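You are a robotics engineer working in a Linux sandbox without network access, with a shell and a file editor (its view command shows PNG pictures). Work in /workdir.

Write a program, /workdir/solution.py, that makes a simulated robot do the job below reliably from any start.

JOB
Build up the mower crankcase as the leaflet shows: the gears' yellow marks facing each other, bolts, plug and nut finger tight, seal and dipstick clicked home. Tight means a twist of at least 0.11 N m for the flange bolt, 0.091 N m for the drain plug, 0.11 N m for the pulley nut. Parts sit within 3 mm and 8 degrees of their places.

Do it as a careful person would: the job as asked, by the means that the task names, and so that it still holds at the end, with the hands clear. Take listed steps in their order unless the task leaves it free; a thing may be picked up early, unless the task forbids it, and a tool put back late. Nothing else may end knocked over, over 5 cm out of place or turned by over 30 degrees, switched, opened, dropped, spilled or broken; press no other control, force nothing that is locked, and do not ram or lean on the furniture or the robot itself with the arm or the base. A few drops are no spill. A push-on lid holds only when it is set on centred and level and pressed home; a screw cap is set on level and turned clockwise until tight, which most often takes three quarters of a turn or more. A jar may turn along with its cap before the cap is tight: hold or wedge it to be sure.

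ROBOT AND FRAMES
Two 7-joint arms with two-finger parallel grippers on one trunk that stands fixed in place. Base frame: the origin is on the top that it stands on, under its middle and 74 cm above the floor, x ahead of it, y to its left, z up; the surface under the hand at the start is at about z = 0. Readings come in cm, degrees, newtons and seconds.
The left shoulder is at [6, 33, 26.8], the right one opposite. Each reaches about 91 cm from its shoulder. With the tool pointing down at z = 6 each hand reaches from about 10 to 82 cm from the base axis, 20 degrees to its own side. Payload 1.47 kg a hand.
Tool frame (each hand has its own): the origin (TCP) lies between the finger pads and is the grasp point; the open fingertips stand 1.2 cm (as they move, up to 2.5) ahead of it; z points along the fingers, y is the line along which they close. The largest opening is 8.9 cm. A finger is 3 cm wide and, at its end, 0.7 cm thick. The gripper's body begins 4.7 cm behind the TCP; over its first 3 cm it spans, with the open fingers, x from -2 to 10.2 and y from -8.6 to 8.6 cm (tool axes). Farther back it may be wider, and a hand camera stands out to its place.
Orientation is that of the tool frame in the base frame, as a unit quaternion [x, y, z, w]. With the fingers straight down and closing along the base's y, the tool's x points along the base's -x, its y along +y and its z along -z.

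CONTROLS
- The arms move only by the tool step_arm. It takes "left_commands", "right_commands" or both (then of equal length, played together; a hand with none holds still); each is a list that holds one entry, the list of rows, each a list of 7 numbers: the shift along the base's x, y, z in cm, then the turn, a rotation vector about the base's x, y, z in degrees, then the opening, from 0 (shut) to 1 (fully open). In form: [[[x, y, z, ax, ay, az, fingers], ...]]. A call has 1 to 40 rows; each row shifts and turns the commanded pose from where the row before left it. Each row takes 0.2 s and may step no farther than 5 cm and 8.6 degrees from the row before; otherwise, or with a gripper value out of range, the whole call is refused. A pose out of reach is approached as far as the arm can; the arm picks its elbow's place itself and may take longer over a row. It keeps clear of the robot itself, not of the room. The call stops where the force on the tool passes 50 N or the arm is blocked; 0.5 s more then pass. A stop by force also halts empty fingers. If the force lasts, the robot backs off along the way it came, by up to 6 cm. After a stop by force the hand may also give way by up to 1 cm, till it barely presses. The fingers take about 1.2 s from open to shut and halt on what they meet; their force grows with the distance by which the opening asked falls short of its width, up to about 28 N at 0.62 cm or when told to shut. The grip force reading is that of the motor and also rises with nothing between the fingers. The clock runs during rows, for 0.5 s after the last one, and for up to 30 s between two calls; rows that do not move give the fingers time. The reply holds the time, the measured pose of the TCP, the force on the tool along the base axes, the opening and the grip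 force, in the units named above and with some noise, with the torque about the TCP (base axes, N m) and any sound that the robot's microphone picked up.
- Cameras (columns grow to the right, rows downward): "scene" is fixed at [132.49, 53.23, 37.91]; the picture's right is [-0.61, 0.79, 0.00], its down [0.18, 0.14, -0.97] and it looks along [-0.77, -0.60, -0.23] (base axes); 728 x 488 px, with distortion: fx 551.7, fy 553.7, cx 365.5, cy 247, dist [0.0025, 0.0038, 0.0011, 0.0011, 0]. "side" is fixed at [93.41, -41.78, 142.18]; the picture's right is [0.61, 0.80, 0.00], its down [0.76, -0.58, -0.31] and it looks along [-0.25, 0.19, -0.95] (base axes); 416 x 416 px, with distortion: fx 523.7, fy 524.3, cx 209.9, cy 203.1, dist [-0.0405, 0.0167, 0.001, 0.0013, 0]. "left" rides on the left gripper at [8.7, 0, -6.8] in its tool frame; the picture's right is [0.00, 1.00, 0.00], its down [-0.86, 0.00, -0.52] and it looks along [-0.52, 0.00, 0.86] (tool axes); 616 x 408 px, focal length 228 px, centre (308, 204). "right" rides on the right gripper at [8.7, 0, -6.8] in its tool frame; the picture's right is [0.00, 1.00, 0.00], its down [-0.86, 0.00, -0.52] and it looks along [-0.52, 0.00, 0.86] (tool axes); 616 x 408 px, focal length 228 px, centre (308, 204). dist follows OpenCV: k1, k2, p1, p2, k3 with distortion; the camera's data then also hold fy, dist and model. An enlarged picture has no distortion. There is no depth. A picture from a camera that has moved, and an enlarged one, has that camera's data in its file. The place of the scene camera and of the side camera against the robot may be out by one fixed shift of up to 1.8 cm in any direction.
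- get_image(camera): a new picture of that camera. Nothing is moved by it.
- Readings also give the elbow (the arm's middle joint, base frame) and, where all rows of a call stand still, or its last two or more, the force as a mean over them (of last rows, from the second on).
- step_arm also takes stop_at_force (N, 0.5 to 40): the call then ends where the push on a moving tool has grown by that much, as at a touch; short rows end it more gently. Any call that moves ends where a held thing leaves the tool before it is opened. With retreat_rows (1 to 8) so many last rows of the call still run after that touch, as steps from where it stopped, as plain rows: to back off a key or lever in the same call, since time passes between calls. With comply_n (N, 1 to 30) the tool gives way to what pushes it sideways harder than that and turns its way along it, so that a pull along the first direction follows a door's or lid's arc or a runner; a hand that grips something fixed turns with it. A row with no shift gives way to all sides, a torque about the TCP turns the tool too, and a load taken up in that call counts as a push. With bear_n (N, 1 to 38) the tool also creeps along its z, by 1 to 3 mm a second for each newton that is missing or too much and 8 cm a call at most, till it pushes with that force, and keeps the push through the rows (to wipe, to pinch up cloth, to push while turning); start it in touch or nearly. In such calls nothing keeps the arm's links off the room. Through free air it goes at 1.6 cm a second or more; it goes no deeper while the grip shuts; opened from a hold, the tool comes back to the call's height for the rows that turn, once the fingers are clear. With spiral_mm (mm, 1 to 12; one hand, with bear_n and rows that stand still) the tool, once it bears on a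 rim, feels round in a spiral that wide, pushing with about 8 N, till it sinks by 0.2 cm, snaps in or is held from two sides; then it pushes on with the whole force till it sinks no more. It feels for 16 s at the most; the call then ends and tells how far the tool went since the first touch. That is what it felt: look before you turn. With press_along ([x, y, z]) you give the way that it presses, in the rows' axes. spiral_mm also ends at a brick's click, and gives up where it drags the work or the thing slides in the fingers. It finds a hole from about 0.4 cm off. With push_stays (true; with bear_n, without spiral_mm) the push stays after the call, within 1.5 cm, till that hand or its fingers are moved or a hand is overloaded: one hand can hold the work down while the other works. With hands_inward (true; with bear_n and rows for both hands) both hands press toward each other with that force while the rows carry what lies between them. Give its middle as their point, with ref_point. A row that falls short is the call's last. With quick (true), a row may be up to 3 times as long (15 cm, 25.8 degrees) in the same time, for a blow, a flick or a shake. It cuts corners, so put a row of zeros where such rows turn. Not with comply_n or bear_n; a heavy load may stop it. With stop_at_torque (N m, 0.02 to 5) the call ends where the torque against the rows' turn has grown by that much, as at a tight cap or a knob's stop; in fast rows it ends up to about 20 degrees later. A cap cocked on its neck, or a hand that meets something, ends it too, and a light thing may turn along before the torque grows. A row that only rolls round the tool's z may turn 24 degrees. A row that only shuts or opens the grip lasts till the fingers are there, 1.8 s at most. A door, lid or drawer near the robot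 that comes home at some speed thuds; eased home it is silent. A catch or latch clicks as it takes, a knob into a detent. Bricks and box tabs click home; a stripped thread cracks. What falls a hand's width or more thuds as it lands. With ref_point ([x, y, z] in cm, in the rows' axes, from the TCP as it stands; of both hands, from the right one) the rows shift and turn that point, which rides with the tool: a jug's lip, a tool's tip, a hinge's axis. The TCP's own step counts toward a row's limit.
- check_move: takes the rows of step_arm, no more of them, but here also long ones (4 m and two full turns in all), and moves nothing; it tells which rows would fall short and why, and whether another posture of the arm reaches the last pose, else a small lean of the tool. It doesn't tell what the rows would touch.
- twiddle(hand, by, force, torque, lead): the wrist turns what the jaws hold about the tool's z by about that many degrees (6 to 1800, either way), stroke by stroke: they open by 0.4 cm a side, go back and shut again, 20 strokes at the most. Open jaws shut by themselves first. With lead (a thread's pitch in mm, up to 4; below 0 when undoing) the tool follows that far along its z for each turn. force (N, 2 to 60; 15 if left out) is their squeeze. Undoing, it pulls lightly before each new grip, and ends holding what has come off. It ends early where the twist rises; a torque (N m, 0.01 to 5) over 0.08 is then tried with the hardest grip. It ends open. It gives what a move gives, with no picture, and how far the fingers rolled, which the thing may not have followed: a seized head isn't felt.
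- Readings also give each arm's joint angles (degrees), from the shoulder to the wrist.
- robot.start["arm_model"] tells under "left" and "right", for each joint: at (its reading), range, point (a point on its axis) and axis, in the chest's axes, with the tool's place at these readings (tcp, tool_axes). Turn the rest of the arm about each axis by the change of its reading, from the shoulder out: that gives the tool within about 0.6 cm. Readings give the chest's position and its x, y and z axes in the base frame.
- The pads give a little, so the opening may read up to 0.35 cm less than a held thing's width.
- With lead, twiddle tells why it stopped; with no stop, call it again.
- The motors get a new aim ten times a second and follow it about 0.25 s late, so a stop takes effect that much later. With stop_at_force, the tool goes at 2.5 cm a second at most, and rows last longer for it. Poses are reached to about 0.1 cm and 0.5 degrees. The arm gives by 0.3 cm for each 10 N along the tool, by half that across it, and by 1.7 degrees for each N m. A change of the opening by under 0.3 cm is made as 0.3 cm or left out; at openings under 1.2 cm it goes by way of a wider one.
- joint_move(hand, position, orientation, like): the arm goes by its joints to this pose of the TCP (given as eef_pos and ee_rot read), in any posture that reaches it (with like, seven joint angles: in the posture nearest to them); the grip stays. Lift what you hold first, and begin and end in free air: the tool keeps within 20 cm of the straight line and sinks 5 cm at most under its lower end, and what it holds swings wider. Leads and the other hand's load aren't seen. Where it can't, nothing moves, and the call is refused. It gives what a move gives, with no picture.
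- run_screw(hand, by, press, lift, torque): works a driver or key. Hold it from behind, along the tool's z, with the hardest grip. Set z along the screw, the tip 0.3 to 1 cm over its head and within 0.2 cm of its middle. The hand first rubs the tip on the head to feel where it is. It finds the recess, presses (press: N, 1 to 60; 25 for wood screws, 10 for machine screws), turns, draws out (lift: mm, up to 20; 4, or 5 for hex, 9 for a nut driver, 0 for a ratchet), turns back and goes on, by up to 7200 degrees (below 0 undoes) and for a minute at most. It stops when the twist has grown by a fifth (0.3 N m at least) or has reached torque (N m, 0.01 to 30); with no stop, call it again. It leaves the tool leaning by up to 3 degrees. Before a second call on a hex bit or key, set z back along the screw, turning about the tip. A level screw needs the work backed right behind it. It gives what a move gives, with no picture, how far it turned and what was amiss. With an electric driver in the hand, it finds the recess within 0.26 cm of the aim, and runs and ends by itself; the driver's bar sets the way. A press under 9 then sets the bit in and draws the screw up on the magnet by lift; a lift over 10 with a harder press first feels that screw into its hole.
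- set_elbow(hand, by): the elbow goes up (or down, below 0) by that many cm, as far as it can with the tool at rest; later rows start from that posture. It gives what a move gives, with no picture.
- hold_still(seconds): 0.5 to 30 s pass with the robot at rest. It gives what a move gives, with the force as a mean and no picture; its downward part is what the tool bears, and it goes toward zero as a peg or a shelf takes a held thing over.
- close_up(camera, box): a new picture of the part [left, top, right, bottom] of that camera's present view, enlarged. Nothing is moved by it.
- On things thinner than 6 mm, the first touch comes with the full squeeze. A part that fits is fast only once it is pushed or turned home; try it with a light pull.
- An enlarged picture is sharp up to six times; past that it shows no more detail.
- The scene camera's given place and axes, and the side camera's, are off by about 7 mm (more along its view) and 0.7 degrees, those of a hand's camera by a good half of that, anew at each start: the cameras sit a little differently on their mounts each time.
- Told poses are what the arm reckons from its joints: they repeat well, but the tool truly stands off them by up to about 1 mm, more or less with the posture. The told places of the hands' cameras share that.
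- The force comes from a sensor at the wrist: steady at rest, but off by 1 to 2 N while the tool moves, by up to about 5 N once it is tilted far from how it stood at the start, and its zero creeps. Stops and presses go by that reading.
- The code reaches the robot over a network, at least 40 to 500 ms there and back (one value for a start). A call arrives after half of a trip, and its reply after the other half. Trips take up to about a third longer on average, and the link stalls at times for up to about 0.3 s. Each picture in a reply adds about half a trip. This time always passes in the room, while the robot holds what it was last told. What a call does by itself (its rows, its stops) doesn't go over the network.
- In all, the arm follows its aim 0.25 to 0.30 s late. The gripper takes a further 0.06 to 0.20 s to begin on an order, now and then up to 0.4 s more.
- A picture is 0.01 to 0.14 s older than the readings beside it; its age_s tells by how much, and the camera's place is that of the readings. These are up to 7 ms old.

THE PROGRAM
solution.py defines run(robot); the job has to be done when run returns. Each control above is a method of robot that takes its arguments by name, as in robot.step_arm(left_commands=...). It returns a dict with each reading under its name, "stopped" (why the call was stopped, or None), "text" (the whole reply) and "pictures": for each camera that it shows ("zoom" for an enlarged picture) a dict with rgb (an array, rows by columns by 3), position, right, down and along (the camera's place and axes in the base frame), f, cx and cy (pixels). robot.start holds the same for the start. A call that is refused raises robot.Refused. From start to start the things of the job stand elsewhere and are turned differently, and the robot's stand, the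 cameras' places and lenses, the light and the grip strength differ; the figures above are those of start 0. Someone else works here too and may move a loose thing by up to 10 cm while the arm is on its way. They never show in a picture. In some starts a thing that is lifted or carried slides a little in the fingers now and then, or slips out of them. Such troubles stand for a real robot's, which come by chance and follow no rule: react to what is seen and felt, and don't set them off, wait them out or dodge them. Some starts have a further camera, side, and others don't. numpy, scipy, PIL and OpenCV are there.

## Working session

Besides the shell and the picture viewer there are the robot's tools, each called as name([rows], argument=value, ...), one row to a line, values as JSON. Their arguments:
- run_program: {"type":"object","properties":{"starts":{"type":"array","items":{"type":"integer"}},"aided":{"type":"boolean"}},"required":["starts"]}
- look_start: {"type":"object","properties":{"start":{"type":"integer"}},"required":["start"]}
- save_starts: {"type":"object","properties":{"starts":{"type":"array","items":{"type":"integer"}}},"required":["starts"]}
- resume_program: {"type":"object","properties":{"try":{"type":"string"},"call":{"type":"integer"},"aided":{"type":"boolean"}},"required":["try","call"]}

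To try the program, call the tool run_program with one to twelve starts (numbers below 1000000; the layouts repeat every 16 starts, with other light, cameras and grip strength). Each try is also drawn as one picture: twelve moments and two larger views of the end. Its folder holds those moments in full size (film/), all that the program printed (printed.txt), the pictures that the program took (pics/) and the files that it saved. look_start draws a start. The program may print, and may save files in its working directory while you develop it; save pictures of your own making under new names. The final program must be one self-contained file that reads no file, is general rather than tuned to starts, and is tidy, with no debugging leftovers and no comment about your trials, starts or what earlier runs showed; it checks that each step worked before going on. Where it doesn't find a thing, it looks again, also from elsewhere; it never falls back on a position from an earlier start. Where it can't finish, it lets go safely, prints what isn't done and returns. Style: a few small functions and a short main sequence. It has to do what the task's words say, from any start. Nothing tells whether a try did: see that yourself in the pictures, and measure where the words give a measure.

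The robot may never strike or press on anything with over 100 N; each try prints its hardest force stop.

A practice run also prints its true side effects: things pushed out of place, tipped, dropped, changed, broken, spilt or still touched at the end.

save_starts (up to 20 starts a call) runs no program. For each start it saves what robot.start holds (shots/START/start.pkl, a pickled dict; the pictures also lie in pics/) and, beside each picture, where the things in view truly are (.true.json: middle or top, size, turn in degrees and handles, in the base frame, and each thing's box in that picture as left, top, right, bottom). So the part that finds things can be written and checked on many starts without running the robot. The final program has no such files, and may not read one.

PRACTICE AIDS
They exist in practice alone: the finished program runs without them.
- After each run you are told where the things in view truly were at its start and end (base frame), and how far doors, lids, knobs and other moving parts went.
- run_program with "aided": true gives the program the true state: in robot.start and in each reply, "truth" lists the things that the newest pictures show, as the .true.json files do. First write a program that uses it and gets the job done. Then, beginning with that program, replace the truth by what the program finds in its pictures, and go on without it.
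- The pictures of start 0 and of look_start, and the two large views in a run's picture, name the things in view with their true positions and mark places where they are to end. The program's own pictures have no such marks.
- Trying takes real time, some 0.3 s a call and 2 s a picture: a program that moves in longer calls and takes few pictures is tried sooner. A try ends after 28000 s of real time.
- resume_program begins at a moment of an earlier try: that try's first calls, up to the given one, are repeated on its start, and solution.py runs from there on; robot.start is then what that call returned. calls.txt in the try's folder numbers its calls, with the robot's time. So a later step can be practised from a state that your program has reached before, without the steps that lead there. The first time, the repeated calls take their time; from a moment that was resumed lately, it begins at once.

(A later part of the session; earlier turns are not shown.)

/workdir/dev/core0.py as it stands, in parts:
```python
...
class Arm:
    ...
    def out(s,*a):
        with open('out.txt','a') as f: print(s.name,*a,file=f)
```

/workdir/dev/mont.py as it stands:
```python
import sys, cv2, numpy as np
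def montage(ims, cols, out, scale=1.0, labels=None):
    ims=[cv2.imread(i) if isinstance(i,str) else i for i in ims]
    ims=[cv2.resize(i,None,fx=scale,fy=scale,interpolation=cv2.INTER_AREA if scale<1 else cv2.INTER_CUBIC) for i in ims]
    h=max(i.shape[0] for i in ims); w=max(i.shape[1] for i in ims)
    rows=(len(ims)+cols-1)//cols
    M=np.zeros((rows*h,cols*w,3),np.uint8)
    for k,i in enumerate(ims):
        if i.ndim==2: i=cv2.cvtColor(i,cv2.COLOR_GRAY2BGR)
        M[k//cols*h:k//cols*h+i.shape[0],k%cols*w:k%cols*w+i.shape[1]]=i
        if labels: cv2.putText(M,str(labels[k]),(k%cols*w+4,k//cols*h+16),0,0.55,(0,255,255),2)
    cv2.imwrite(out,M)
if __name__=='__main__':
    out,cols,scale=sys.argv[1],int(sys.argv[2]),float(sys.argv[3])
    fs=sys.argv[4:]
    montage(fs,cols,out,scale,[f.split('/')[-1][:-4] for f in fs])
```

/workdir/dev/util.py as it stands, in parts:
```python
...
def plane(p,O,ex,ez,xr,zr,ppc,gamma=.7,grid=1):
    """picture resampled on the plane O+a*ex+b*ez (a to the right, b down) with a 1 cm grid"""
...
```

View /tmp/m.png

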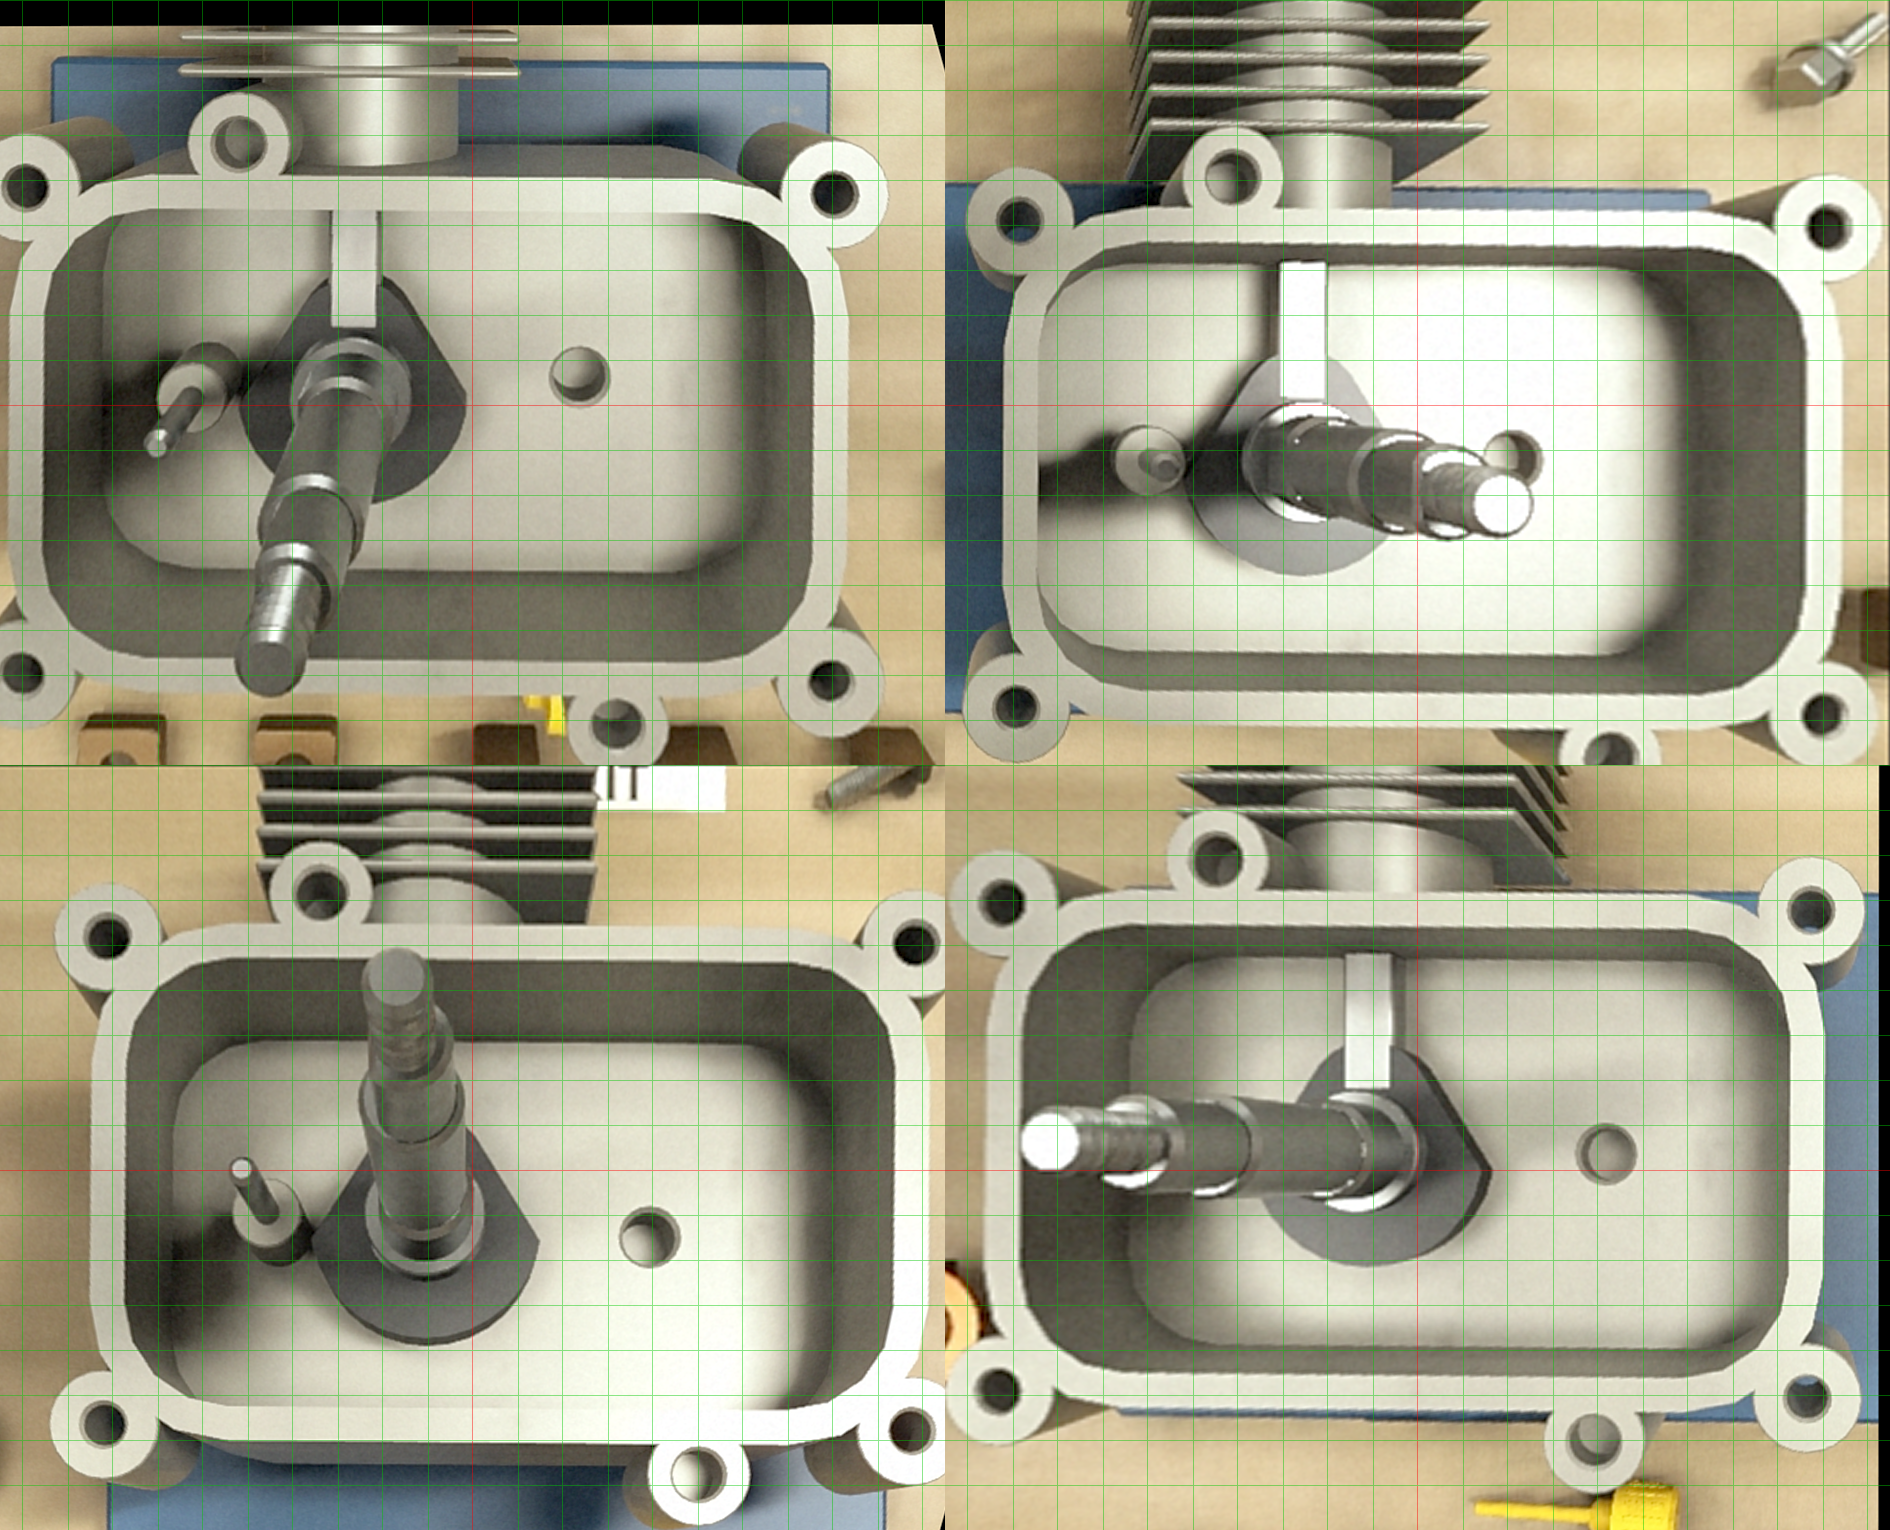

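```bash
mkdir -p /workdir/src && cd /workdir/src && cat > a_geometry.py <<'EOF'
"""Builds up the mower crankcase as the leaflet shows.

Every part is found with the hand cameras by fitting a model of its edges, picked with a grasp that
is checked against a height map, measured again in the hand, put in and inspected.
Lengths are in cm, angles in degrees, forces in N. Poses are 4x4 matrices.
"""
import itertools

import cv2
import numpy as np
from scipy import ndimage, optimize
from scipy.spatial.transform import Rotation

X, Y, Z = np.eye(3)
RANDOM = np.random.default_rng(0)


# ---------------------------------------------------------------- poses

def shift(x=0.0, y=0.0, z=0.0):
    pose = np.eye(4)
    pose[:3, 3] = x, y, z
    return pose


def turn(axis, degrees=1.0):
    pose = np.eye(4)
    pose[:3, :3] = cv2.Rodrigues(np.radians(degrees) * np.asarray(axis, float))[0]
    return pose


def frame(position, axes):
    pose = shift(*position)
    pose[:3, :3] = axes
    return pose


def nudge(pose, step):
    """The pose shifted by step[:3] and turned about its own origin by step[3:], in the outer axes."""
    return frame(pose[:3, 3] + step[:3], turn(step[3:])[:3, :3] @ pose[:3, :3])


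def offset(start, end):
    """The step for which nudge(start, step) is end."""
    spin = Rotation.from_matrix(end[:3, :3] @ start[:3, :3].T).as_rotvec()
    return np.r_[end[:3, 3] - start[:3, 3], np.degrees(spin)]


def carry(pose, points):
    return np.asarray(points) @ pose[:3, :3].T + pose[:3, 3]


def norm(vectors):
    return np.linalg.norm(vectors, axis=-1)


def unit(vectors):
    return vectors / (norm(vectors)[..., None] + 1e-12)


def heading(vector):
    return np.degrees(np.arctan2(vector[1], vector[0]))


def tilt(pose):
    return np.degrees(np.arccos(np.clip(pose[2, 2], -1, 1)))


def wrap(angle, period=360.0):
    return (angle + period / 2) % period - period / 2


inv = np.linalg.inv
EOF
cat > b_vision.py <<'EOF'


# ---------------------------------------------------------------- edge models and their fit

def dotted(corners, spacing):
    """Evenly spaced points along a polyline, each followed by its direction."""
    corners = np.asarray(corners, float)
    run = np.r_[0, np.cumsum(norm(np.diff(corners, axis=0)))]
    count = max(int(run[-1] / spacing), 1)
    at = (np.arange(count) + 0.5) * run[-1] / count
    leg = np.searchsorted(run, at) - 1
    way = unit(corners[leg + 1] - corners[leg])
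    return np.c_[corners[leg] + way * (at - run[leg])[:, None], way]


def ring(radius, z, x=0.0, y=0.0, section=None):
    angle = np.radians(np.arange(0, 361, 1.0))
    radius = radius * (section(angle) if section else 1)
    return np.c_[x + radius * np.cos(angle), y + radius * np.sin(angle), z + 0 * angle]


def hexagon(angle):
    """Radius of a hexagon whose flats, one of them towards y, lie at distance 1."""
    return 1 / np.cos(angle % (np.pi / 3) - np.pi / 6)


class Shape:
    """What a part looks like, in its own frame.

    A solid is a closed (radius, z) profile swept round z, with an optional cross-section in place
    of the circle; its corners give edges and it hides what lies behind it. Lines are further edges.
    """

    def __init__(self, *solids, lines=(), spacing=0.12):
        self.solids, marks, walls = [], [dotted(line, spacing) for line in lines], []
        for profile, section in solids:
            profile = np.array(profile, float)
            mask = cv2.fillPoly(np.zeros((1000, 400), 'u1'), [np.int32(profile * 50 + [0.5, 200.5])], 1)
            self.solids.append((cv2.erode(mask, np.ones((3, 3))), section))
            marks += [dotted(ring(r, z, section=section), spacing) for r, z in profile if r > 0]
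            for (r0, z0), (r1, z1) in zip(profile, np.roll(profile, -1, 0)):
                side = dotted([(r0, 0, z0), (r1, 0, z1)], spacing / 2)
                if z1 - z0 > 0.15 and section is None:
                    walls.append(side)
                elif z1 - z0 > 0.15 and section is hexagon:
                    side = dotted([(r0 * 1.155, 0, z0), (r1 * 1.155, 0, z1)], spacing)
                    marks += [side @ np.kron(np.eye(2), turn(Z, a)[:3, :3]) for a in range(0, 360, 60)]
        self.marks, self.walls = np.vstack(marks), np.vstack(walls or [np.zeros((0, 6))])
        self.size = norm(np.ptp(self.marks[:, :3], axis=0))

    def contains(self, points):
        x, y, z = np.moveaxis(points, -1, 0)
        row, inside = np.clip(z * 50 + 200.5, 0, 999).astype(int), np.zeros(x.shape, bool)
        for mask, section in self.solids:
            radius = np.hypot(x, y) / (section(np.arctan2(y, x)) if section else 1)
            inside |= mask[row, np.minimum(radius * 50 + 0.5, 399).astype(int)] > 0
        return inside

    def hides(self, points, eye):
        steps = np.arange(0.06, self.size, max(0.1, self.size / 50))[:, None, None]
        return self.contains(points + steps * unit(eye - points)).any(0)

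    def edges(self, eye):
        """The corner and outline points that are seen from eye, with their directions."""
        r, _, z, dr, _, dz = self.walls.T
        cosine = (r + (eye[2] - z) * dr / dz) / (np.hypot(*eye[:2]) + 1e-9)
        edges = [self.marks]
        for side in (-1, 1):
            angle = np.arctan2(eye[1], eye[0]) + side * np.arccos(np.clip(cosine, -1, 1))
            c, s = np.cos(angle), np.sin(angle)
            edges.append(np.c_[r * c, r * s, z, dr * c, dr * s, dz][np.abs(cosine) < 1])
        edges = np.vstack(edges)
        return edges[~self.hides(edges[:, :3], eye)] if self.solids else edges


class View:
    """A picture together with its camera's pose (columns right, down, along)."""

    def __init__(self, picture, pose):
        self.rgb, self.pose, self.f = picture['rgb'], pose, picture['f']
        self.centre = np.array([picture['cx'], picture['cy']]) - 0.5
        self.screens = []
        level = cv2.GaussianBlur(np.log(self.rgb.astype('f4') + 25), (0, 0), 0.9)
        gx, gy = (cv2.Scharr(level, -1, dx, 1 - dx, scale=1 / 32) for dx in (1, 0))
        self.tensor = np.dstack([(gx * gx).mean(2), (gx * gy).mean(2), (gy * gy).mean(2)])

    def project(self, points):
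        local = (points - self.pose[:3, 3]) @ self.pose[:3, :3]
        return self.centre + self.f * local[..., :2] / np.maximum(local[..., 2:], 0.1)

    def ray(self, pixels, z):
        """Where the lines of sight through these pixels meet the height z."""
        way = np.insert((np.asarray(pixels) - self.centre) / self.f, 2, 1, axis=-1) @ self.pose[:3, :3].T
        return self.pose[:3, 3] + way * (z - self.pose[2, 3]) / way[..., 2:]

    def shows(self, points):
        """Which points lie in the picture and behind none of its screens (fingers, a held part)."""
        pixels = self.project(points)
        free = ((pixels > 2) & (pixels < np.array(self.rgb.shape[1::-1]) - 3)).all(-1)
        for shape, pose in self.screens:
            free &= ~shape.hides(carry(inv(pose), points), carry(inv(pose), self.pose[:3, 3]))
        return free

    def trace(self, shape, pose):
        """The shape's visible edge points, their pixels and their normals in the picture."""
        edges = shape.edges(carry(inv(pose), self.pose[:3, 3]))
        edges = edges[self.shows(carry(pose, edges[:, :3]))]
        points = carry(pose, edges[:, :3])
        pixels = self.project(points)
        way = unit(self.project(carry(pose, edges[:, :3] + 0.01 * edges[:, 3:])) - pixels)
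        return points, pixels, way[:, ::-1] * [1, -1]

    def sample(self, image, pixels):
        return cv2.remap(image, pixels.astype('f4'), None, cv2.INTER_LINEAR)

    def contrast(self, pixels, normals):
        """How clearly (0 to 1) an edge runs across each normal; pixels has a row for each."""
        xx, xy, yy = np.moveaxis(self.sample(self.tensor, pixels), -1, 0)
        nx, ny = normals[:, :1].astype('f4'), normals[:, 1:].astype('f4')
        across = np.maximum(xx * nx * nx + 2 * xy * nx * ny + yy * ny * ny, 0)
        clear = np.maximum(np.sqrt(across) - np.sqrt(np.maximum(xx + yy - across, 0)), 0)
        return clear / (clear + 0.03)


def profiles(shape, pose, views, basis, reach):
    """Contrast along each edge point's normal, and how far each basis step moves the point on it."""
    along, slopes, steps = [], [], np.arange(-reach, reach + 0.1, 0.5)
    for view in views:
        points, pixels, normals = view.trace(shape, pose)
        if len(points):
            along.append(view.contrast(pixels[:, None] + steps[:, None] * normals[:, None], normals))
            moved = points + 0.01 * (basis[:, None, :3]
                                     + np.cross(np.radians(basis[:, None, 3:]), points - pose[:3, 3]))
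            slopes.append(((view.project(moved) - pixels) * normals).sum(-1).T * 100)
    if not along:
        return np.zeros((1, len(steps))), np.zeros((1, len(basis)))
    return np.vstack(along), np.vstack(slopes)


def explore(along, slopes, start):
    """Random search, narrowing as it goes, for the step that lays most points on edges."""
    some = RANDOM.permutation(len(along))[:250]
    along, slopes, middle = along[some], slopes[some], along.shape[1] // 2
    mean, root = np.zeros(len(start)), np.eye(len(start))
    for count in (1500, 500, 300, 300, 300, 300):
        width = int(np.clip(np.median(norm(slopes @ root)) * 0.5, 2, 40))
        wide = ndimage.uniform_filter1d(ndimage.maximum_filter1d(along, width, 1), width + 1, 1)
        steps = mean + RANDOM.normal(size=(count, len(start))) @ root.T
        at = np.clip(2 * steps @ slopes.T + middle + 0.5, 0, 2 * middle).astype(int)
        merit = wide[np.arange(len(wide)), at].mean(1) - 0.002 * ((start + steps) ** 2).sum(1)
        best = np.argsort(-merit)[:20]
        elite = steps[best] - steps[best[:4]].mean(0)
        mean = steps[best[:4]].mean(0)
        root = np.linalg.cholesky(elite.T @ elite / 20 + 0.05 * root @ root.T)
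    return mean


def settle(along, slopes, start):
    """The step that lays the points on their nearest edges, by weighted least squares."""
    peaks = np.where(along >= ndimage.maximum_filter1d(along, 3, 1), along, 0)
    left, right = np.roll(along, 1, 1), np.roll(along, -1, 1)
    fine = np.clip((right - left) / (2 * (2 * along - left - right) + 1e-6), -0.5, 0.5)
    at = (np.arange(along.shape[1]) - along.shape[1] // 2 + fine) / 2
    step = np.zeros(len(start))
    for width in (2.0, 1.5, 1.2, 1.0, 0.8, 0.8):
        pull = peaks ** 2 * np.exp(-0.5 * ((at - (slopes @ step)[:, None]) / width) ** 2)
        total = pull.sum(1) + 1e-9
        weighted = slopes.T * (total / (total + 0.15)) * 0.3
        step = np.linalg.solve(weighted @ slopes + np.eye(len(step)),
                               weighted @ ((pull * at).sum(1) / total) - start)
    return step


def fit(shape, pose, views, spread, axes=np.eye(3), searches=1):
    """The pose near the given one that suits the views best, and how well it does (0 to 1).

    spread tells how far it may be off: three shifts and three turns, along and about axes.
    """
    basis = (np.kron(np.eye(2), axes) * spread).T[np.array(spread) > 0]
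    step, found = np.zeros(len(basis)), pose
    for search in range(searches):
        scale = 0.4 ** search
        reach = np.percentile(norm(profiles(shape, found, views, basis * scale, 1)[1]), 90)
        along, slopes = profiles(shape, found, views, basis * scale, int(np.clip(2.5 * reach, 6, 120)))
        step += scale * explore(along, slopes, step)
        found = nudge(pose, step @ basis)
    for _ in range(3):
        step += settle(*profiles(shape, found, views, basis, 7), step)
        found = nudge(pose, step @ basis)
    return found, match(shape, found, views)


def match(shape, pose, views):
    return float(profiles(shape, pose, views, np.eye(6)[:1], 1)[0].max(1).mean())
EOF
cd ../dev && cat > lib.py <<'EOF'
"""dev: loads src/*.py into one namespace and adds drawing helpers"""
import glob, os, sys, pickle, json, time
from util import *
for _f in sorted(glob.glob('/workdir/src/[a-y]_*.py')):
    exec(compile(open(_f).read(), _f, 'exec'))
def told(p):
    R=np.array([p['right'],p['down'],p['along']]).T
    u,_,v=np.linalg.svd(R)
    return frame(p['position'],u@v)
def draw(view,items,scale=2,gamma=.8,box=None):
    im=cv2.resize((255*(view.rgb[...,::-1]/255.)**gamma).astype('u1'),None,fx=scale,fy=scale,interpolation=cv2.INTER_CUBIC)
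    for k,(shape,pose) in enumerate(items):
        pts,px,n=view.trace(shape,pose)
        if not len(px): continue
        c=view.contrast(px[:,None],n)[:,0]
        for p,cc in zip(px,c):
            cv2.circle(im,tuple(np.int32(((p+.5)*scale-.5)*8)),8,(0,255,0) if cc>.35 else (0,0,255),-1,cv2.LINE_AA,3)
    if box is not None:
        x0,y0,x1,y1=[int(max(b,0)*scale) for b in box]; im=im[y0:y1,x0:x1]
    return im
def show(pose): return np.r_[pose[:3,3],tilt(pose),heading(pose[:3,2]),heading(pose[:3,0])].round(3)
EOF
cat > /tmp/g.py <<'EOF'
import sys; sys.path.insert(0,'/workdir/dev')
from lib import *
def rbox(a,b,r,z):
    pts=[]
    for k,(sx,sy) in enumerate(((1,1),(-1,1),(-1,-1),(1,-1))):
        for t in np.radians(k*90+np.array([0,30,60,90])): pts.append((sx*(a-r)+r*np.cos(t),sy*(b-r)+r*np.sin(t),z))
    return pts+pts[:1]
def case(g):
    L=[rbox(g['a'],g['b'],g['r'],0)]
    for sx in (1,-1):
        L.append([(sx*g['A'],-5,0),(sx*g['A'],5,0)]); L.append([(-2.5,sx*g['B'],0),(2.5,sx*g['B'],0)])
    for x,y in [(sx*g['bx'],sy*g['by']) for sx in (1,-1) for sy in (1,-1)]:
        L+=[ring(g['br'],0,x,y),ring(g['bh'],0,x,y)]
    for x,y in [(-g['dx'],g['d1']),(g['dx'],g['d2'])]:
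        L+=[ring(g['dr'],0,x,y),ring(g['dh'],0,x,y)]
    return Shape(lines=L,spacing=.2)
g=dict(a=4.75,b=8.1,r=2.3,A=5.5,B=8.85,bx=5.15,by=8.55,br=1.13,bh=.52,dx=6.1,d1=-4.1,d2=4.0,dr=1.07,dh=.62)
S=case(g)
log=pickle.load(open('/workdir/data/survey1.pkl','rb'))
ims=[]
for p in log[:5]:
    v=View(p,told(p)); t=time.time()
    T,s=fit(S,shift(49,10,9),[v],(.8,.8,.6,.5,.5,.5),searches=2)
    print(show(T),s,time.time()-t); ims.append(draw(v,[(S,T)],1.5))
montage(ims[:4],2,'/tmp/m.png')
EOF
python3 /tmp/g.py
```

```text
[ 49.213   9.086   9.164   0.251 119.807  -0.581] 0.731855034828186 0.0448606014251709
[ 50.305   9.675   9.139   0.162 -68.333  -0.467] 0.777797520160675 0.04776310920715332
[ 49.694  10.769   9.162   0.327 131.361  -0.435] 0.7435554265975952 0.037042856216430664
[ 48.607  10.143   9.119   0.376 113.787  -0.479] 0.7927989363670349 0.03667783737182617
[49.536 10.625  9.069  0.287 97.941 -0.435] 0.7773891091346741 0.034433841705322266
```

View /tmp/m.png

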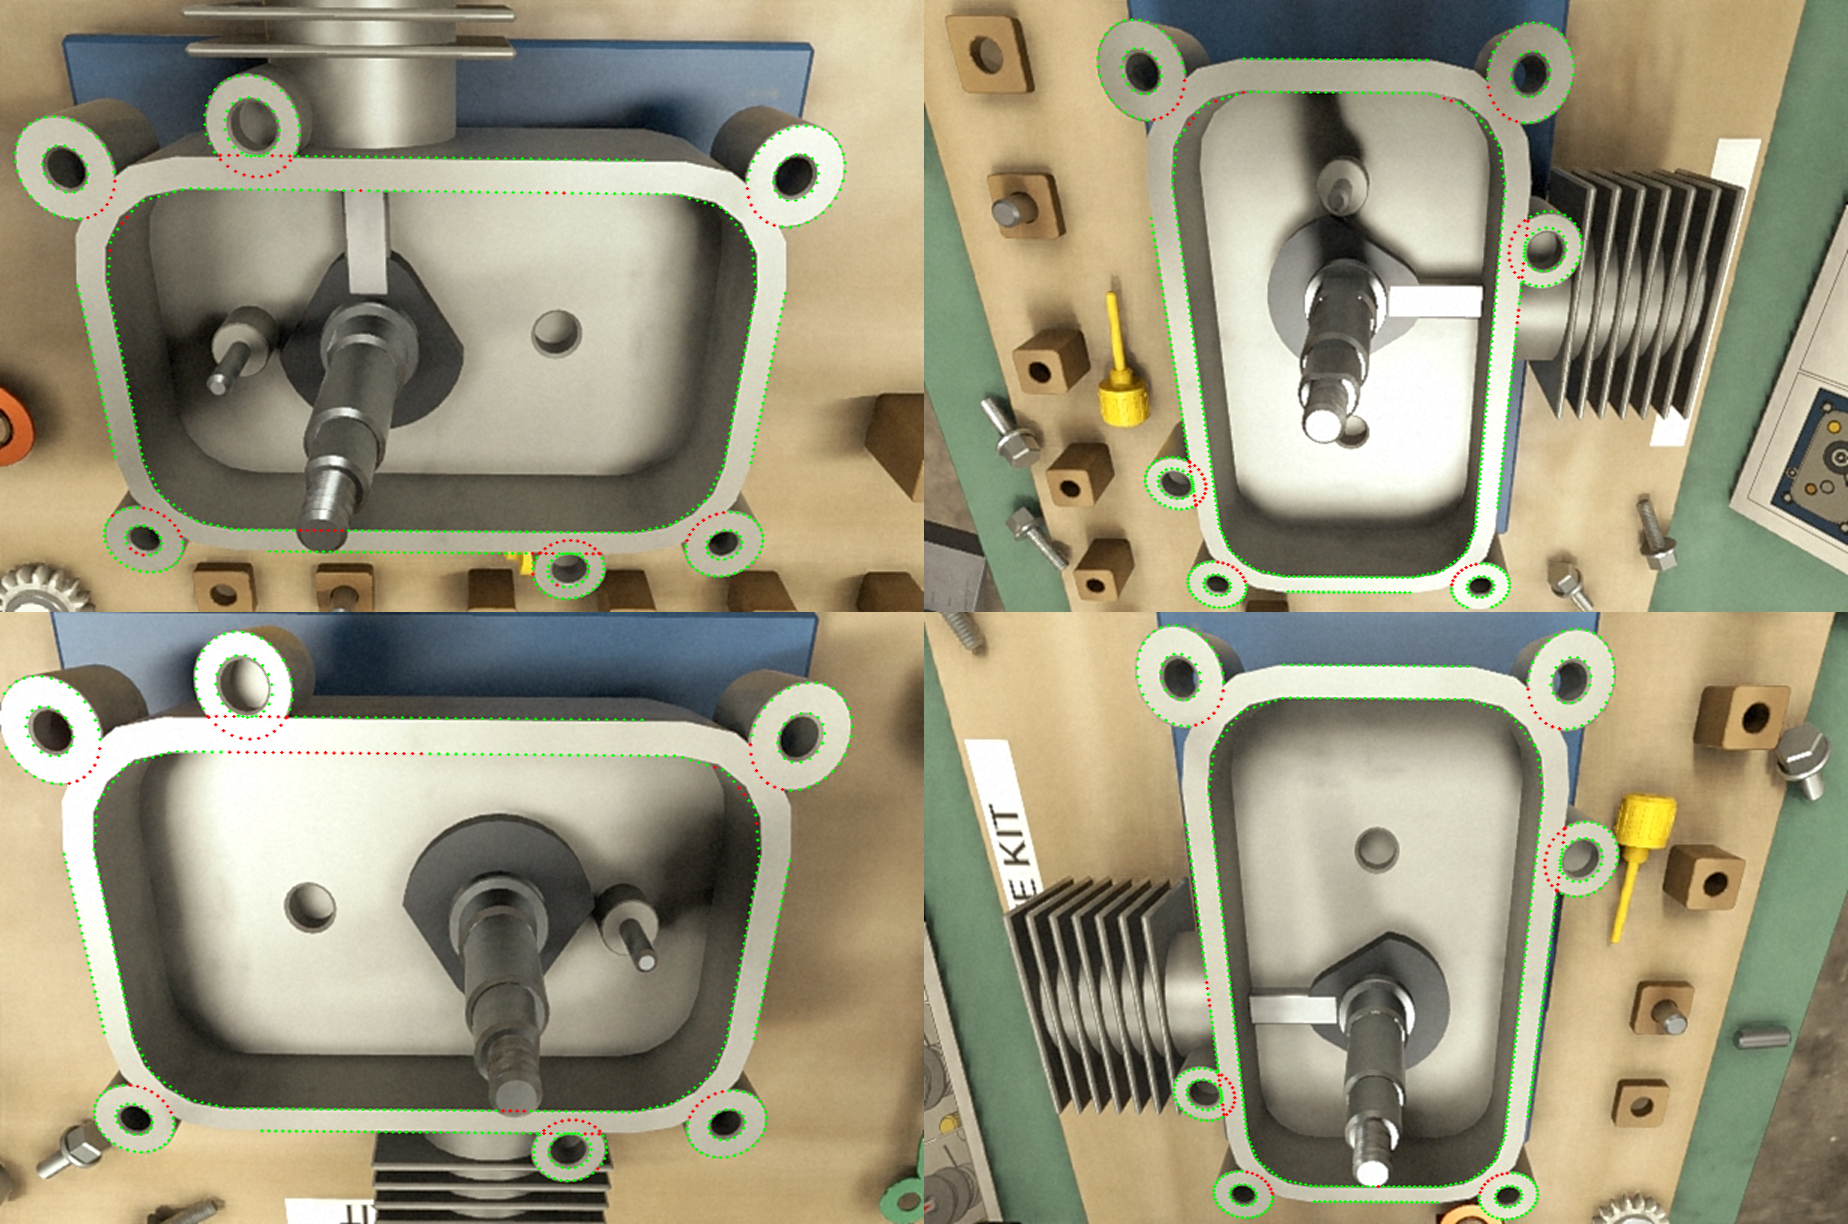

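```bash
cd /workdir/dev && cat >> lib.py <<'EOF'
def crisp(shape,pose,views):
    c=[]
    for v in views:
        pts,px,n=v.trace(shape,pose)
        if len(px): c.append(v.contrast(px[:,None],n)[:,0]**2)
    return np.concatenate(c).mean() if c else 0
def refine(make,g,cases,spread,keys=None,span=.06,rounds=2,n=7,searches=0):
    """cases: list of [views,pose]; scans each dimension"""
    for it in range(rounds):
        S=make(g)
        for c in cases: c[1]=fit(S,c[1],c[0],spread,searches=searches)[0]
        for k in keys or g:
            vals=g[k]+np.linspace(-span,span,n)
            sc=np.array([np.mean([crisp(S,T,v) for v,T in cases]) for S in (make({**g,k:x}) for x in vals)])
            i=int(np.argmax(sc)); x=vals[i]
            if 0<i<n-1: x+=(vals[1]-vals[0])*.5*(sc[i+1]-sc[i-1])/(2*sc[i]-sc[i-1]-sc[i+1]+1e-12)
            g[k]=round(float(x),3)
        span*=.6
    return g
EOF
cat > /tmp/g.py <<'EOF'
import sys; sys.path.insert(0,'/workdir/dev')
from lib import *
def rbox(a,b,r,z):
    pts=[]
    for k,(sx,sy) in enumerate(((1,1),(-1,1),(-1,-1),(1,-1))):
        for t in np.radians(k*90+np.array([0,30,60,90])): pts.append((sx*(a-r)+r*np.cos(t),sy*(b-r)+r*np.sin(t),z))
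    return pts+pts[:1]
def case(g):
    L=[rbox(g['a'],g['b'],g['r'],0)]
    for sx in (1,-1):
        L.append([(sx*g['A'],-2.5,0),(sx*g['A'],2.5,0)]); L.append([(-2.5,sx*g['B'],0),(2.5,sx*g['B'],0)])
    for x,y in [(sx*g['bx'],sy*g['by']) for sx in (1,-1) for sy in (1,-1)]:
        L+=[ring(g['br'],0,x,y),ring(g['bh'],0,x,y)]
    for x,y in [(-g['dx'],g['d1']),(g['dX'],g['d2'])]:
        L+=[ring(g['dr'],0,x,y),ring(g['dh'],0,x,y)]
    return Shape(lines=L,spacing=.2)
g=dict(a=4.75,b=8.1,r=2.3,A=5.5,B=8.85,bx=5.15,by=8.55,br=1.13,bh=.52,dx=6.1,dX=6.1,d1=-4.1,d2=4.0,dr=1.07,dh=.62)
S=case(g); cases=[]
for st in (1,2,6,7):
    log=pickle.load(open(f'/workdir/data/survey{st}.pkl','rb'))
    c=[t for t in json.load(open(f'/workdir/shots/{st}/pics/000_scene.true.json'))['things'] if 'gasket' in t['name']][0]['centre'][1]+27.5
    for p in log[:4]:
        v=View(p,told(p))
        T,s=fit(S,shift(49,c,9),[v],(.8,.8,.6,.5,.5,.5),searches=2); cases.append([[v],T])
for i in range(2):
    print(refine(case,g,cases,(.3,.3,.3,.5,.5,.5),span=.09,rounds=3))
print(np.mean([match(case(g),T,v) for v,T in cases]), np.mean([T[2,3] for v,T in cases]))
EOF
time python3 /tmp/g.py
```

```text
{'a': 4.748, 'b': 8.138, 'r': 2.187, 'A': 5.473, 'B': 8.861, 'bx': 5.154, 'by': 8.545, 'br': 1.11, 'bh': 0.454, 'dx': 6.134, 'dX': 6.11, 'd1': -4.049, 'd2': 4.028, 'dr': 1.052, 'dh': 0.571}
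{'a': 4.745, 'b': 8.138, 'r': 2.174, 'A': 5.473, 'B': 8.866, 'bx': 5.153, 'by': 8.55, 'br': 1.112, 'bh': 0.454, 'dx': 6.132, 'dX': 6.109, 'd1': -4.051, 'd2': 4.035, 'dr': 1.052, 'dh': 0.554}
0.7814219705760479 9.102606465185163
real	0m6.489s
user	0m7.013s
sys	0m0.182s
```

```bash
cd /workdir/dev && cat > /tmp/g.py <<'EOF'
import sys; sys.path.insert(0,'/workdir/dev')
from lib import *
def rbox(a,b,r,z):
    pts=[]
    for k,(sx,sy) in enumerate(((1,1),(-1,1),(-1,-1),(1,-1))):
        for t in np.radians(k*90+np.array([0,30,60,90])): pts.append((sx*(a-r)+r*np.cos(t),sy*(b-r)+r*np.sin(t),z))
    return pts+pts[:1]
def case(g):
    L=[rbox(g['a'],g['b'],g['r'],0)]
    for sx in (1,-1):
        L.append([(sx*g['A'],-2.5,0),(sx*g['A'],2.5,0)]); L.append([(-2.5,sx*g['B'],0),(2.5,sx*g['B'],0)])
    for x,y in [(sx*g['bx'],sy*g['by']) for sx in (1,-1) for sy in (1,-1)]:
        L+=[ring(g['br'],0,x,y),ring(g['bh'],0,x,y)]
    for x,y in [(-g['dx'],g['d1']),(g['dX'],g['d2'])]:
        L+=[ring(g['dr'],0,x,y),ring(g['dh'],0,x,y)]
    return Shape(lines=L,spacing=.2)
g={'a': 4.745, 'b': 8.138, 'r': 2.174, 'A': 5.473, 'B': 8.866, 'bx': 5.153, 'by': 8.55, 'br': 1.112, 'bh': 0.454, 'dx': 6.132, 'dX': 6.109, 'd1': -4.051, 'd2': 4.035, 'dr': 1.052, 'dh': 0.554}
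S=case(g); pts=S.marks[::12,:3]; out=[]
for st in range(16):
    log=pickle.load(open(f'/workdir/data/survey{st}.pkl','rb'))
    c=[t for t in json.load(open(f'/workdir/shots/{st}/pics/000_scene.true.json'))['things'] if 'gasket' in t['name']][0]['centre'][1]+27.5
    for hand in ('left','right'):
        obs=[]
        for p in log:
            if p['hand']!=hand or p['tag']!='cal': continue
            v=View(p,told(p))
            T,s=fit(S,shift(49.4,c,9.1),[v],(.8,.8,.6,.5,.5,.5),searches=2)
            if s>.6: obs.append((v,told(p),v.project(carry(T,pts)),p))
        if len(obs)<5: continue
        def res(x):
            C=nudge(np.eye(4),x[:6]); K=nudge(shift(49.4,c,9.1),np.r_[x[6:8],0,x[9:12]]); r=[]
            for v,cam,px,p in obs:
                v.pose=cam@C; r.append((v.project(carry(K,pts*(1+x[8])))-px).ravel())
            return np.concatenate(r)
        x=optimize.least_squares(res,np.zeros(12)).x
        A=np.vstack([np.c_[p['R'],np.eye(3)[:,:2]] for *_,p in obs]); b=np.concatenate([np.array(p['position'])-p['pos'] for *_,p in obs])
        m=np.linalg.lstsq(A,b,rcond=None)[0]
        rr=np.mean([offset(np.eye(4),frame([0,0,0],p['R'].T@told(p)[:3,:3]))[3:] for *_,p in obs],0)
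        print(st,hand[0],x[:6].round(2),'case',x[6:8].round(2),x[9:].round(2),'scale %.4f'%x[8],'rms %.2f'%res(x).std(),m.round(2),rr.round(2))
        out.append(x)
print(np.mean(out,0),np.std(out,0),np.mean(out,0)[8])
EOF
time python3 /tmp/g.py
```

```text
0 l [-0.14 -0.41  0.55  0.07 -0.28  0.16] case [ 0.22 -0.02] [ 0.11 -0.1  -0.19] scale -0.0089 rms 0.18 [ 8.66  0.01 -6.83  0.13 -0.05] [-24.36 -24.45  87.63]
0 r [-0.3  -0.35  0.15 -0.1  -0.06  0.16] case [-0.01 -0.04] [ 0.09 -0.    0.11] scale -0.0111 rms 0.15 [ 8.66  0.   -6.75 -0.08 -0.06] [-24.41 -24.44  87.62]
1 l [ 0.8   0.21  0.34  0.14  0.18 -0.43] case [ 0.05 -0.09] [ 0.02 -0.13  0.01] scale -0.0090 rms 0.18 [ 8.64 -0.01 -6.83 -0.07 -0.11] [-24.43 -24.42  87.62]
1 r [ 0.44  0.04  0.01 -0.33 -0.05  0.11] case [0.02 0.1 ] [-0.02 -0.01  0.09] scale -0.0122 rms 0.19 [ 8.66  0.01 -6.76 -0.05  0.09] [-24.41 -24.43  87.62]
2 l [ 0.11 -0.56  0.52  0.11 -0.07  0.12] case [0.18 0.07] [ 0.03 -0.07 -0.1 ] scale -0.0095 rms 0.25 [ 8.67 -0.01 -6.85  0.09  0.15] [-24.43 -24.41  87.59]
2 r [0.1  0.17 0.12 0.13 0.   0.2 ] case [ 0.11 -0.1 ] [ 0.07  0.06 -0.08] scale -0.0105 rms 0.24 [ 8.66 -0.   -6.77  0.05 -0.11] [-24.39 -24.41  87.57]
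3 l [ 0.11 -0.05  0.85  0.43 -0.26  0.11] case [0.15 0.15] [-0.03 -0.2  -0.1 ] scale -0.0114 rms 0.17 [ 8.66  0.01 -6.85 -0.02  0.17] [-24.37 -24.4   87.56]
3 r [ 0.01 -0.01  0.57 -0.1  -0.23 -0.28] case [ 0.29 -0.04] [ 0.01 -0.18  0.09] scale -0.0083 rms 0.21 [ 8.65  0.   -6.75  0.13 -0.03] [-24.37 -24.42  87.57]
4 l [-0.15 -0.04  0.52  0.31 -0.18 -0.23] case [0.22 0.03] [-0.01 -0.04 -0.03] scale -0.0117 rms 0.30 [ 8.66  0.   -6.85  0.11  0.06] [-24.4  -24.41  87.57]
4 r [-0.31 -0.02 -0.77  0.08  0.25  0.11] case [ 0.09 -0.12] [ 0.05 -0.02 -0.  ] scale -0.0105 rms 0.20 [ 8.62  0.01 -6.75 -0.   -0.11] [-24.43 -24.42  87.6 ]
5 l [ 0.07 -0.45  0.73 -0.31  0.08 -0.12] case [0.15 0.16] [ 0.03 -0.04 -0.01] scale -0.0101 rms 0.19 [ 8.65  0.   -6.82  0.03  0.13] [-24.4  -24.4   87.63]
5 r [-0.33  0.04  0.19 -0.3  -0.23  0.42] case [ 0.18 -0.04] [0.06 0.02 0.09] scale -0.0123 rms 0.38 [ 8.66  0.02 -6.76  0.07 -0.05] [-24.41 -24.41  87.58]
6 l [-0.37 -0.39 -0.73  0.11 -0.05  0.05] case [-0.03 -0.03] [-0.02 -0.    0.09] scale -0.0132 rms 0.25 [ 8.58 -0.   -6.71 -0.11 -0.05] [-24.39 -24.38  87.61]
6 r [ 0.01 -0.44 -0.25  0.48 -0.13 -0.11] case [0.21 0.02] [ 0.06 -0.17 -0.15] scale -0.0121 rms 0.27 [ 8.65 -0.01 -6.76 -0.    0.09] [-24.37 -24.38  87.59]
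7 l [ 0.17 -0.41  0.27  0.18 -0.13 -0.6 ] case [ 0.17 -0.04] [ 0.1  -0.01 -0.11] scale -0.0133 rms 0.27 [ 8.65 -0.   -6.82  0.14 -0.02] [-24.39 -24.35  87.48]
7 r [ 0.02 -0.46  0.56  0.05 -0.2   0.03] case [ 0.11 -0.12] [ 0.04 -0.11 -0.04] scale -0.0114 rms 0.27 [ 8.66 -0.01 -6.75 -0.06 -0.1 ] [-24.44 -24.38  87.5 ]
8 l [ 0.33 -0.26  0.94  0.07  0.06  0.  ] case [ 0.06 -0.17] [ 0.03 -0.08 -0.19] scale -0.0086 rms 0.18 [ 8.66 -0.   -6.85 -0.04 -0.16] [-24.43 -24.42  87.57]
8 r [-0.19 -0.58 -0.12  0.03 -0.21  0.07] case [0.01 0.13] [ 0.15 -0.02  0.02] scale -0.0114 rms 0.19 [ 8.65 -0.01 -6.76 -0.09  0.09] [-24.42 -24.4   87.56]
9 l [-0.05 -0.16  0.74 -0.26 -0.07  0.5 ] case [ 0.19 -0.05] [ 0.13 -0.22 -0.2 ] scale -0.0106 rms 0.28 [ 8.65  0.02 -6.84  0.03 -0.12] [-24.37 -24.42  87.64]
9 r [ 0.02 -0.22  0.69 -0.14 -0.31  0.18] case [0.06 0.03] [ 0.08 -0.19  0.11] scale -0.0120 rms 0.25 [ 8.67  0.02 -6.76 -0.07  0.01] [-24.38 -24.47  87.63]
10 l [ 0.18 -0.27  0.56  0.21  0.24  0.36] case [ 0.08 -0.18] [-0.12 -0.09 -0.07] scale -0.0124 rms 0.18 [ 8.66 -0.01 -6.83 -0.05 -0.16] [-24.38 -24.38  87.63]
10 r [0.14 0.01 0.12 0.07 0.02 0.12] case [-0.01  0.13] [ 0.05 -0.07  0.1 ] scale -0.0110 rms 0.15 [ 8.65  0.01 -6.77 -0.1   0.1 ] [-24.38 -24.36  87.6 ]
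11 l [-0.02  0.05 -0.03  0.23  0.2   0.35] case [-0.03 -0.21] [-0.06 -0.05 -0.18] scale -0.0113 rms 0.22 [ 8.66 -0.   -6.84 -0.11 -0.14] [-24.38 -24.39  87.53]
11 r [-0.19 -0.03  0.07  0.23 -0.18  0.52] case [0.08 0.06] [-0.12 -0.09 -0.15] scale -0.0097 rms 0.21 [ 8.66  0.   -6.77 -0.06  0.11] [-24.38 -24.39  87.53]
12 l [-0.04  0.13  1.23  0.4   0.13  0.12] case [0.27 0.  ] [ 0.   -0.04  0.  ] scale -0.0102 rms 0.20 [ 8.67  0.01 -6.84  0.13  0.03] [-24.4  -24.43  87.56]
12 r [ 0.16 -0.26  0.34 -0.11 -0.11  0.16] case [ 0.08 -0.12] [ 0.04 -0.02 -0.01] scale -0.0091 rms 0.28 [ 8.65  0.02 -6.76 -0.03 -0.1 ] [-24.42 -24.41  87.56]
13 l [ 0.02 -0.36  0.93  0.36 -0.18  0.04] case [0.05 0.11] [-0.05 -0.02  0.04] scale -0.0114 rms 0.18 [ 8.66 -0.   -6.83 -0.05  0.09] [-24.42 -24.42  87.65]
13 r [-0.14 -0.5   1.36 -0.27  0.16 -0.01] case [ 0.18 -0.01] [-0.11 -0.    0.23] scale -0.0113 rms 0.27 [ 8.66 -0.01 -6.78  0.08 -0.01] [-24.41 -24.44  87.59]
14 l [-0.45  0.41  0.03  0.27 -0.31 -0.25] case [0.19 0.05] [0.14 0.08 0.08] scale -0.0102 rms 0.17 [ 8.73  0.01 -6.77  0.12 -0.05] [-24.39 -24.46  87.59]
14 r [ 0.   -0.32 -0.1   0.11 -0.04 -0.1 ] case [ 0.02 -0.01] [ 0.13 -0.02 -0.02] scale -0.0109 rms 0.18 [ 8.65 -0.01 -6.76 -0.06 -0.09] [-24.42 -24.43  87.6 ]
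15 l [-0.03 -0.25  0.27  0.19  0.06  0.15] case [0.21 0.05] [ 0.05 -0.04 -0.05] scale -0.0106 rms 0.27 [ 8.65  0.   -6.82  0.11  0.02] [-24.41 -24.36  87.55]
15 r [ 0.5  -0.21  0.26  0.5   0.09 -0.35] case [ 0.08 -0.04] [ 0.09 -0.15  0.13] scale -0.0121 rms 0.35 [ 8.67 -0.02 -6.77 -0.03 -0.09] [-24.42 -24.39  87.57]
[ 0.015 -0.187  0.341  0.089 -0.057  0.048  0.113 -0.01  -0.011  0.032 -0.063 -0.016] [0.257 0.243 0.475 0.228 0.163 0.252 0.088 0.096 0.001 0.072 0.073 0.109] -0.010882213977295507
real	0m12.825s
user	0m17.971s
sys	0m0.230s
```

```bash
cd /workdir
cat > src/c_models.py <<'EOF'


# ---------------------------------------------------------------- the case and its parts

BOARD, RIM = 1.0, 8.7
BOLT_HOLES = [(x, y) for x in (5.1, -5.1) for y in (8.46, -8.46)]
DOWEL_HOLES = [(-6.05, -4.0), (6.05, 4.0)]


def rounded_box(x, y, radius, z):
    angles = np.radians([90 * k + a for k in range(5) for a in (0, 30, 60, 90)][:17])
    corners = np.repeat([(1, 1), (-1, 1), (-1, -1), (1, -1), (1, 1)], 4, 0)[:17] * [x - radius, y - radius]
    return np.c_[corners + radius * np.c_[np.cos(angles), np.sin(angles)], np.full(17, z)]


def joint_face(z, opening=True):
    """The outline that case, gasket and cover share: a rounded box with six eyes."""
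    box, lines = rounded_box(5.42, 8.77, 2.87, z), [rounded_box(4.7, 8.05, 2.15, z)] * opening
    eyes = [(*hole, 1.1, 0.45) for hole in BOLT_HOLES] + [(*hole, 1.04, 0.55) for hole in DOWEL_HOLES]
    for x, y, outer, hole in eyes:
        arc = np.roll(ring(outer, z, x, y)[:-1], 180 - round(heading((x, y))), 0)
        lines += [ring(hole, z, x, y), np.roll(arc, 0, 0)[0:1].repeat(0, 0)][:1]
        away = heading((x, y * 0.6 * (abs(y) > 5)))
        lines.append(np.roll(ring(outer, z, x, y)[:-1], 115 - round(away), 0)[:231])
    lines += [[(-2.5, y, z), (2.5, y, z)] for y in (8.77, -8.77)]
    lines += [[(5.42 * s, -5.9 * s, z), (5.42 * s, 3.1 * s, z)] for s in (1, -1)]
    return lines


CASE = Shape(lines=joint_face(RIM), spacing=0.2)
CAMERA = frame([8.66, 0, -6.8], np.array([[0, 1, 0], [-0.856, 0, -0.517], [-0.517, 0, 0.856]]).T)


def calibrate(views, case):
    """The camera's true place on the hand and the case's pose, from (tool pose, view) pairs."""
    points = CASE.marks[::10, :3]
    seen = [view.project(carry(fit(CASE, case, [view], (.8, .8, .8, .5, .5, .5), searches=2)[0], points))
            for _, view in views]

    def errors(x):
        for tool, view in views:
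            view.pose = tool @ nudge(CAMERA, x[:6])
        placed = carry(nudge(case, np.r_[x[6:8], 0, 0, 0, x[8]]), points)
        return np.ravel([view.project(placed) - pixels for (_, view), pixels in zip(views, seen)])

    x = optimize.least_squares(errors, np.zeros(9)).x
    return nudge(CAMERA, x[:6]), nudge(case, np.r_[x[6:8], 0, 0, 0, x[8]]), errors(x).std()
EOF
cd dev && cat >> lib.py <<'EOF'
def truth(st):
    T={}
    for f in glob.glob(f'/workdir/shots/{st}/pics/*.true.json'):
        for t in json.load(open(f))['things']: T[(t['name'],tuple(t['centre']))]=t
    return list(T.values())
def case_y(st): return [t for t in truth(st) if 'gasket' in t['name']][0]['centre'][1]+27.5
def calibrated(log,c,tags=('cal','case')):
    """views with calibrated poses; view.case is the case pose for that hand"""
    V=[]
    for p in log:
        tool=frame(p['pos'],p['R']); v=View(p,tool@CAMERA); v.tool=tool; v.tag=p['tag']; v.hand=p['hand']; V.append(v)
    for hand in ('left','right'):
        cal=[v for v in V if v.hand==hand and v.tag in tags]
        cal=[v for v in cal if fit(CASE,shift(49.5,c),[v],(.8,.8,.8,.5,.5,.5),searches=2)[1]>.6]
        if len(cal)>=2: m,K,e=calibrate([(v.tool,v) for v in cal],shift(49.5,c))
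        else: m,K,e=CAMERA,shift(49.5,c),-1
        for v in V:
            if v.hand==hand: v.pose=v.tool@m; v.case=K; v.mount=m; v.err=e
    return V
def survey(st): return calibrated(pickle.load(open(f'/workdir/data/survey{st}.pkl','rb')),case_y(st))
def aspic(v): return dict(rgb=v.rgb,position=v.pose[:3,3],right=v.pose[:3,0],down=v.pose[:3,1],along=v.pose[:3,2],f=v.f,cx=v.centre[0],cy=v.centre[1])
EOF
cat > /tmp/g.py <<'EOF'
import sys; sys.path.insert(0,'/workdir/dev')
from lib import *
V=survey(1); print(V[0].err,show(V[0].case),V[-1].err,show(V[-1].case))
K=V[0].case
ims=[plane(aspic(V[i]),K[:3,3],Y,-Z,(-7.5,5.5),(-16.5,-1),50) for i in (0,2,4)]
ims+=[plane(aspic(V[i]),K[:3,3]+[0,-1.8,0],X,-Z,(-6.5,6.5),(-16.5,-1),50) for i in (1,3)]
ims+=[cv2.resize(draw(V[2],[(CASE,K)]),None,fx=.52,fy=.52)]
montage(ims,3,'/tmp/m.png')
EOF
python3 /tmp/g.py
```

```text
0.40689944066273154 [49.524 10.034  0.     0.     0.    -0.051] 0.33402610315355424 [49.476 10.021  0.     0.     0.    -0.016]
```

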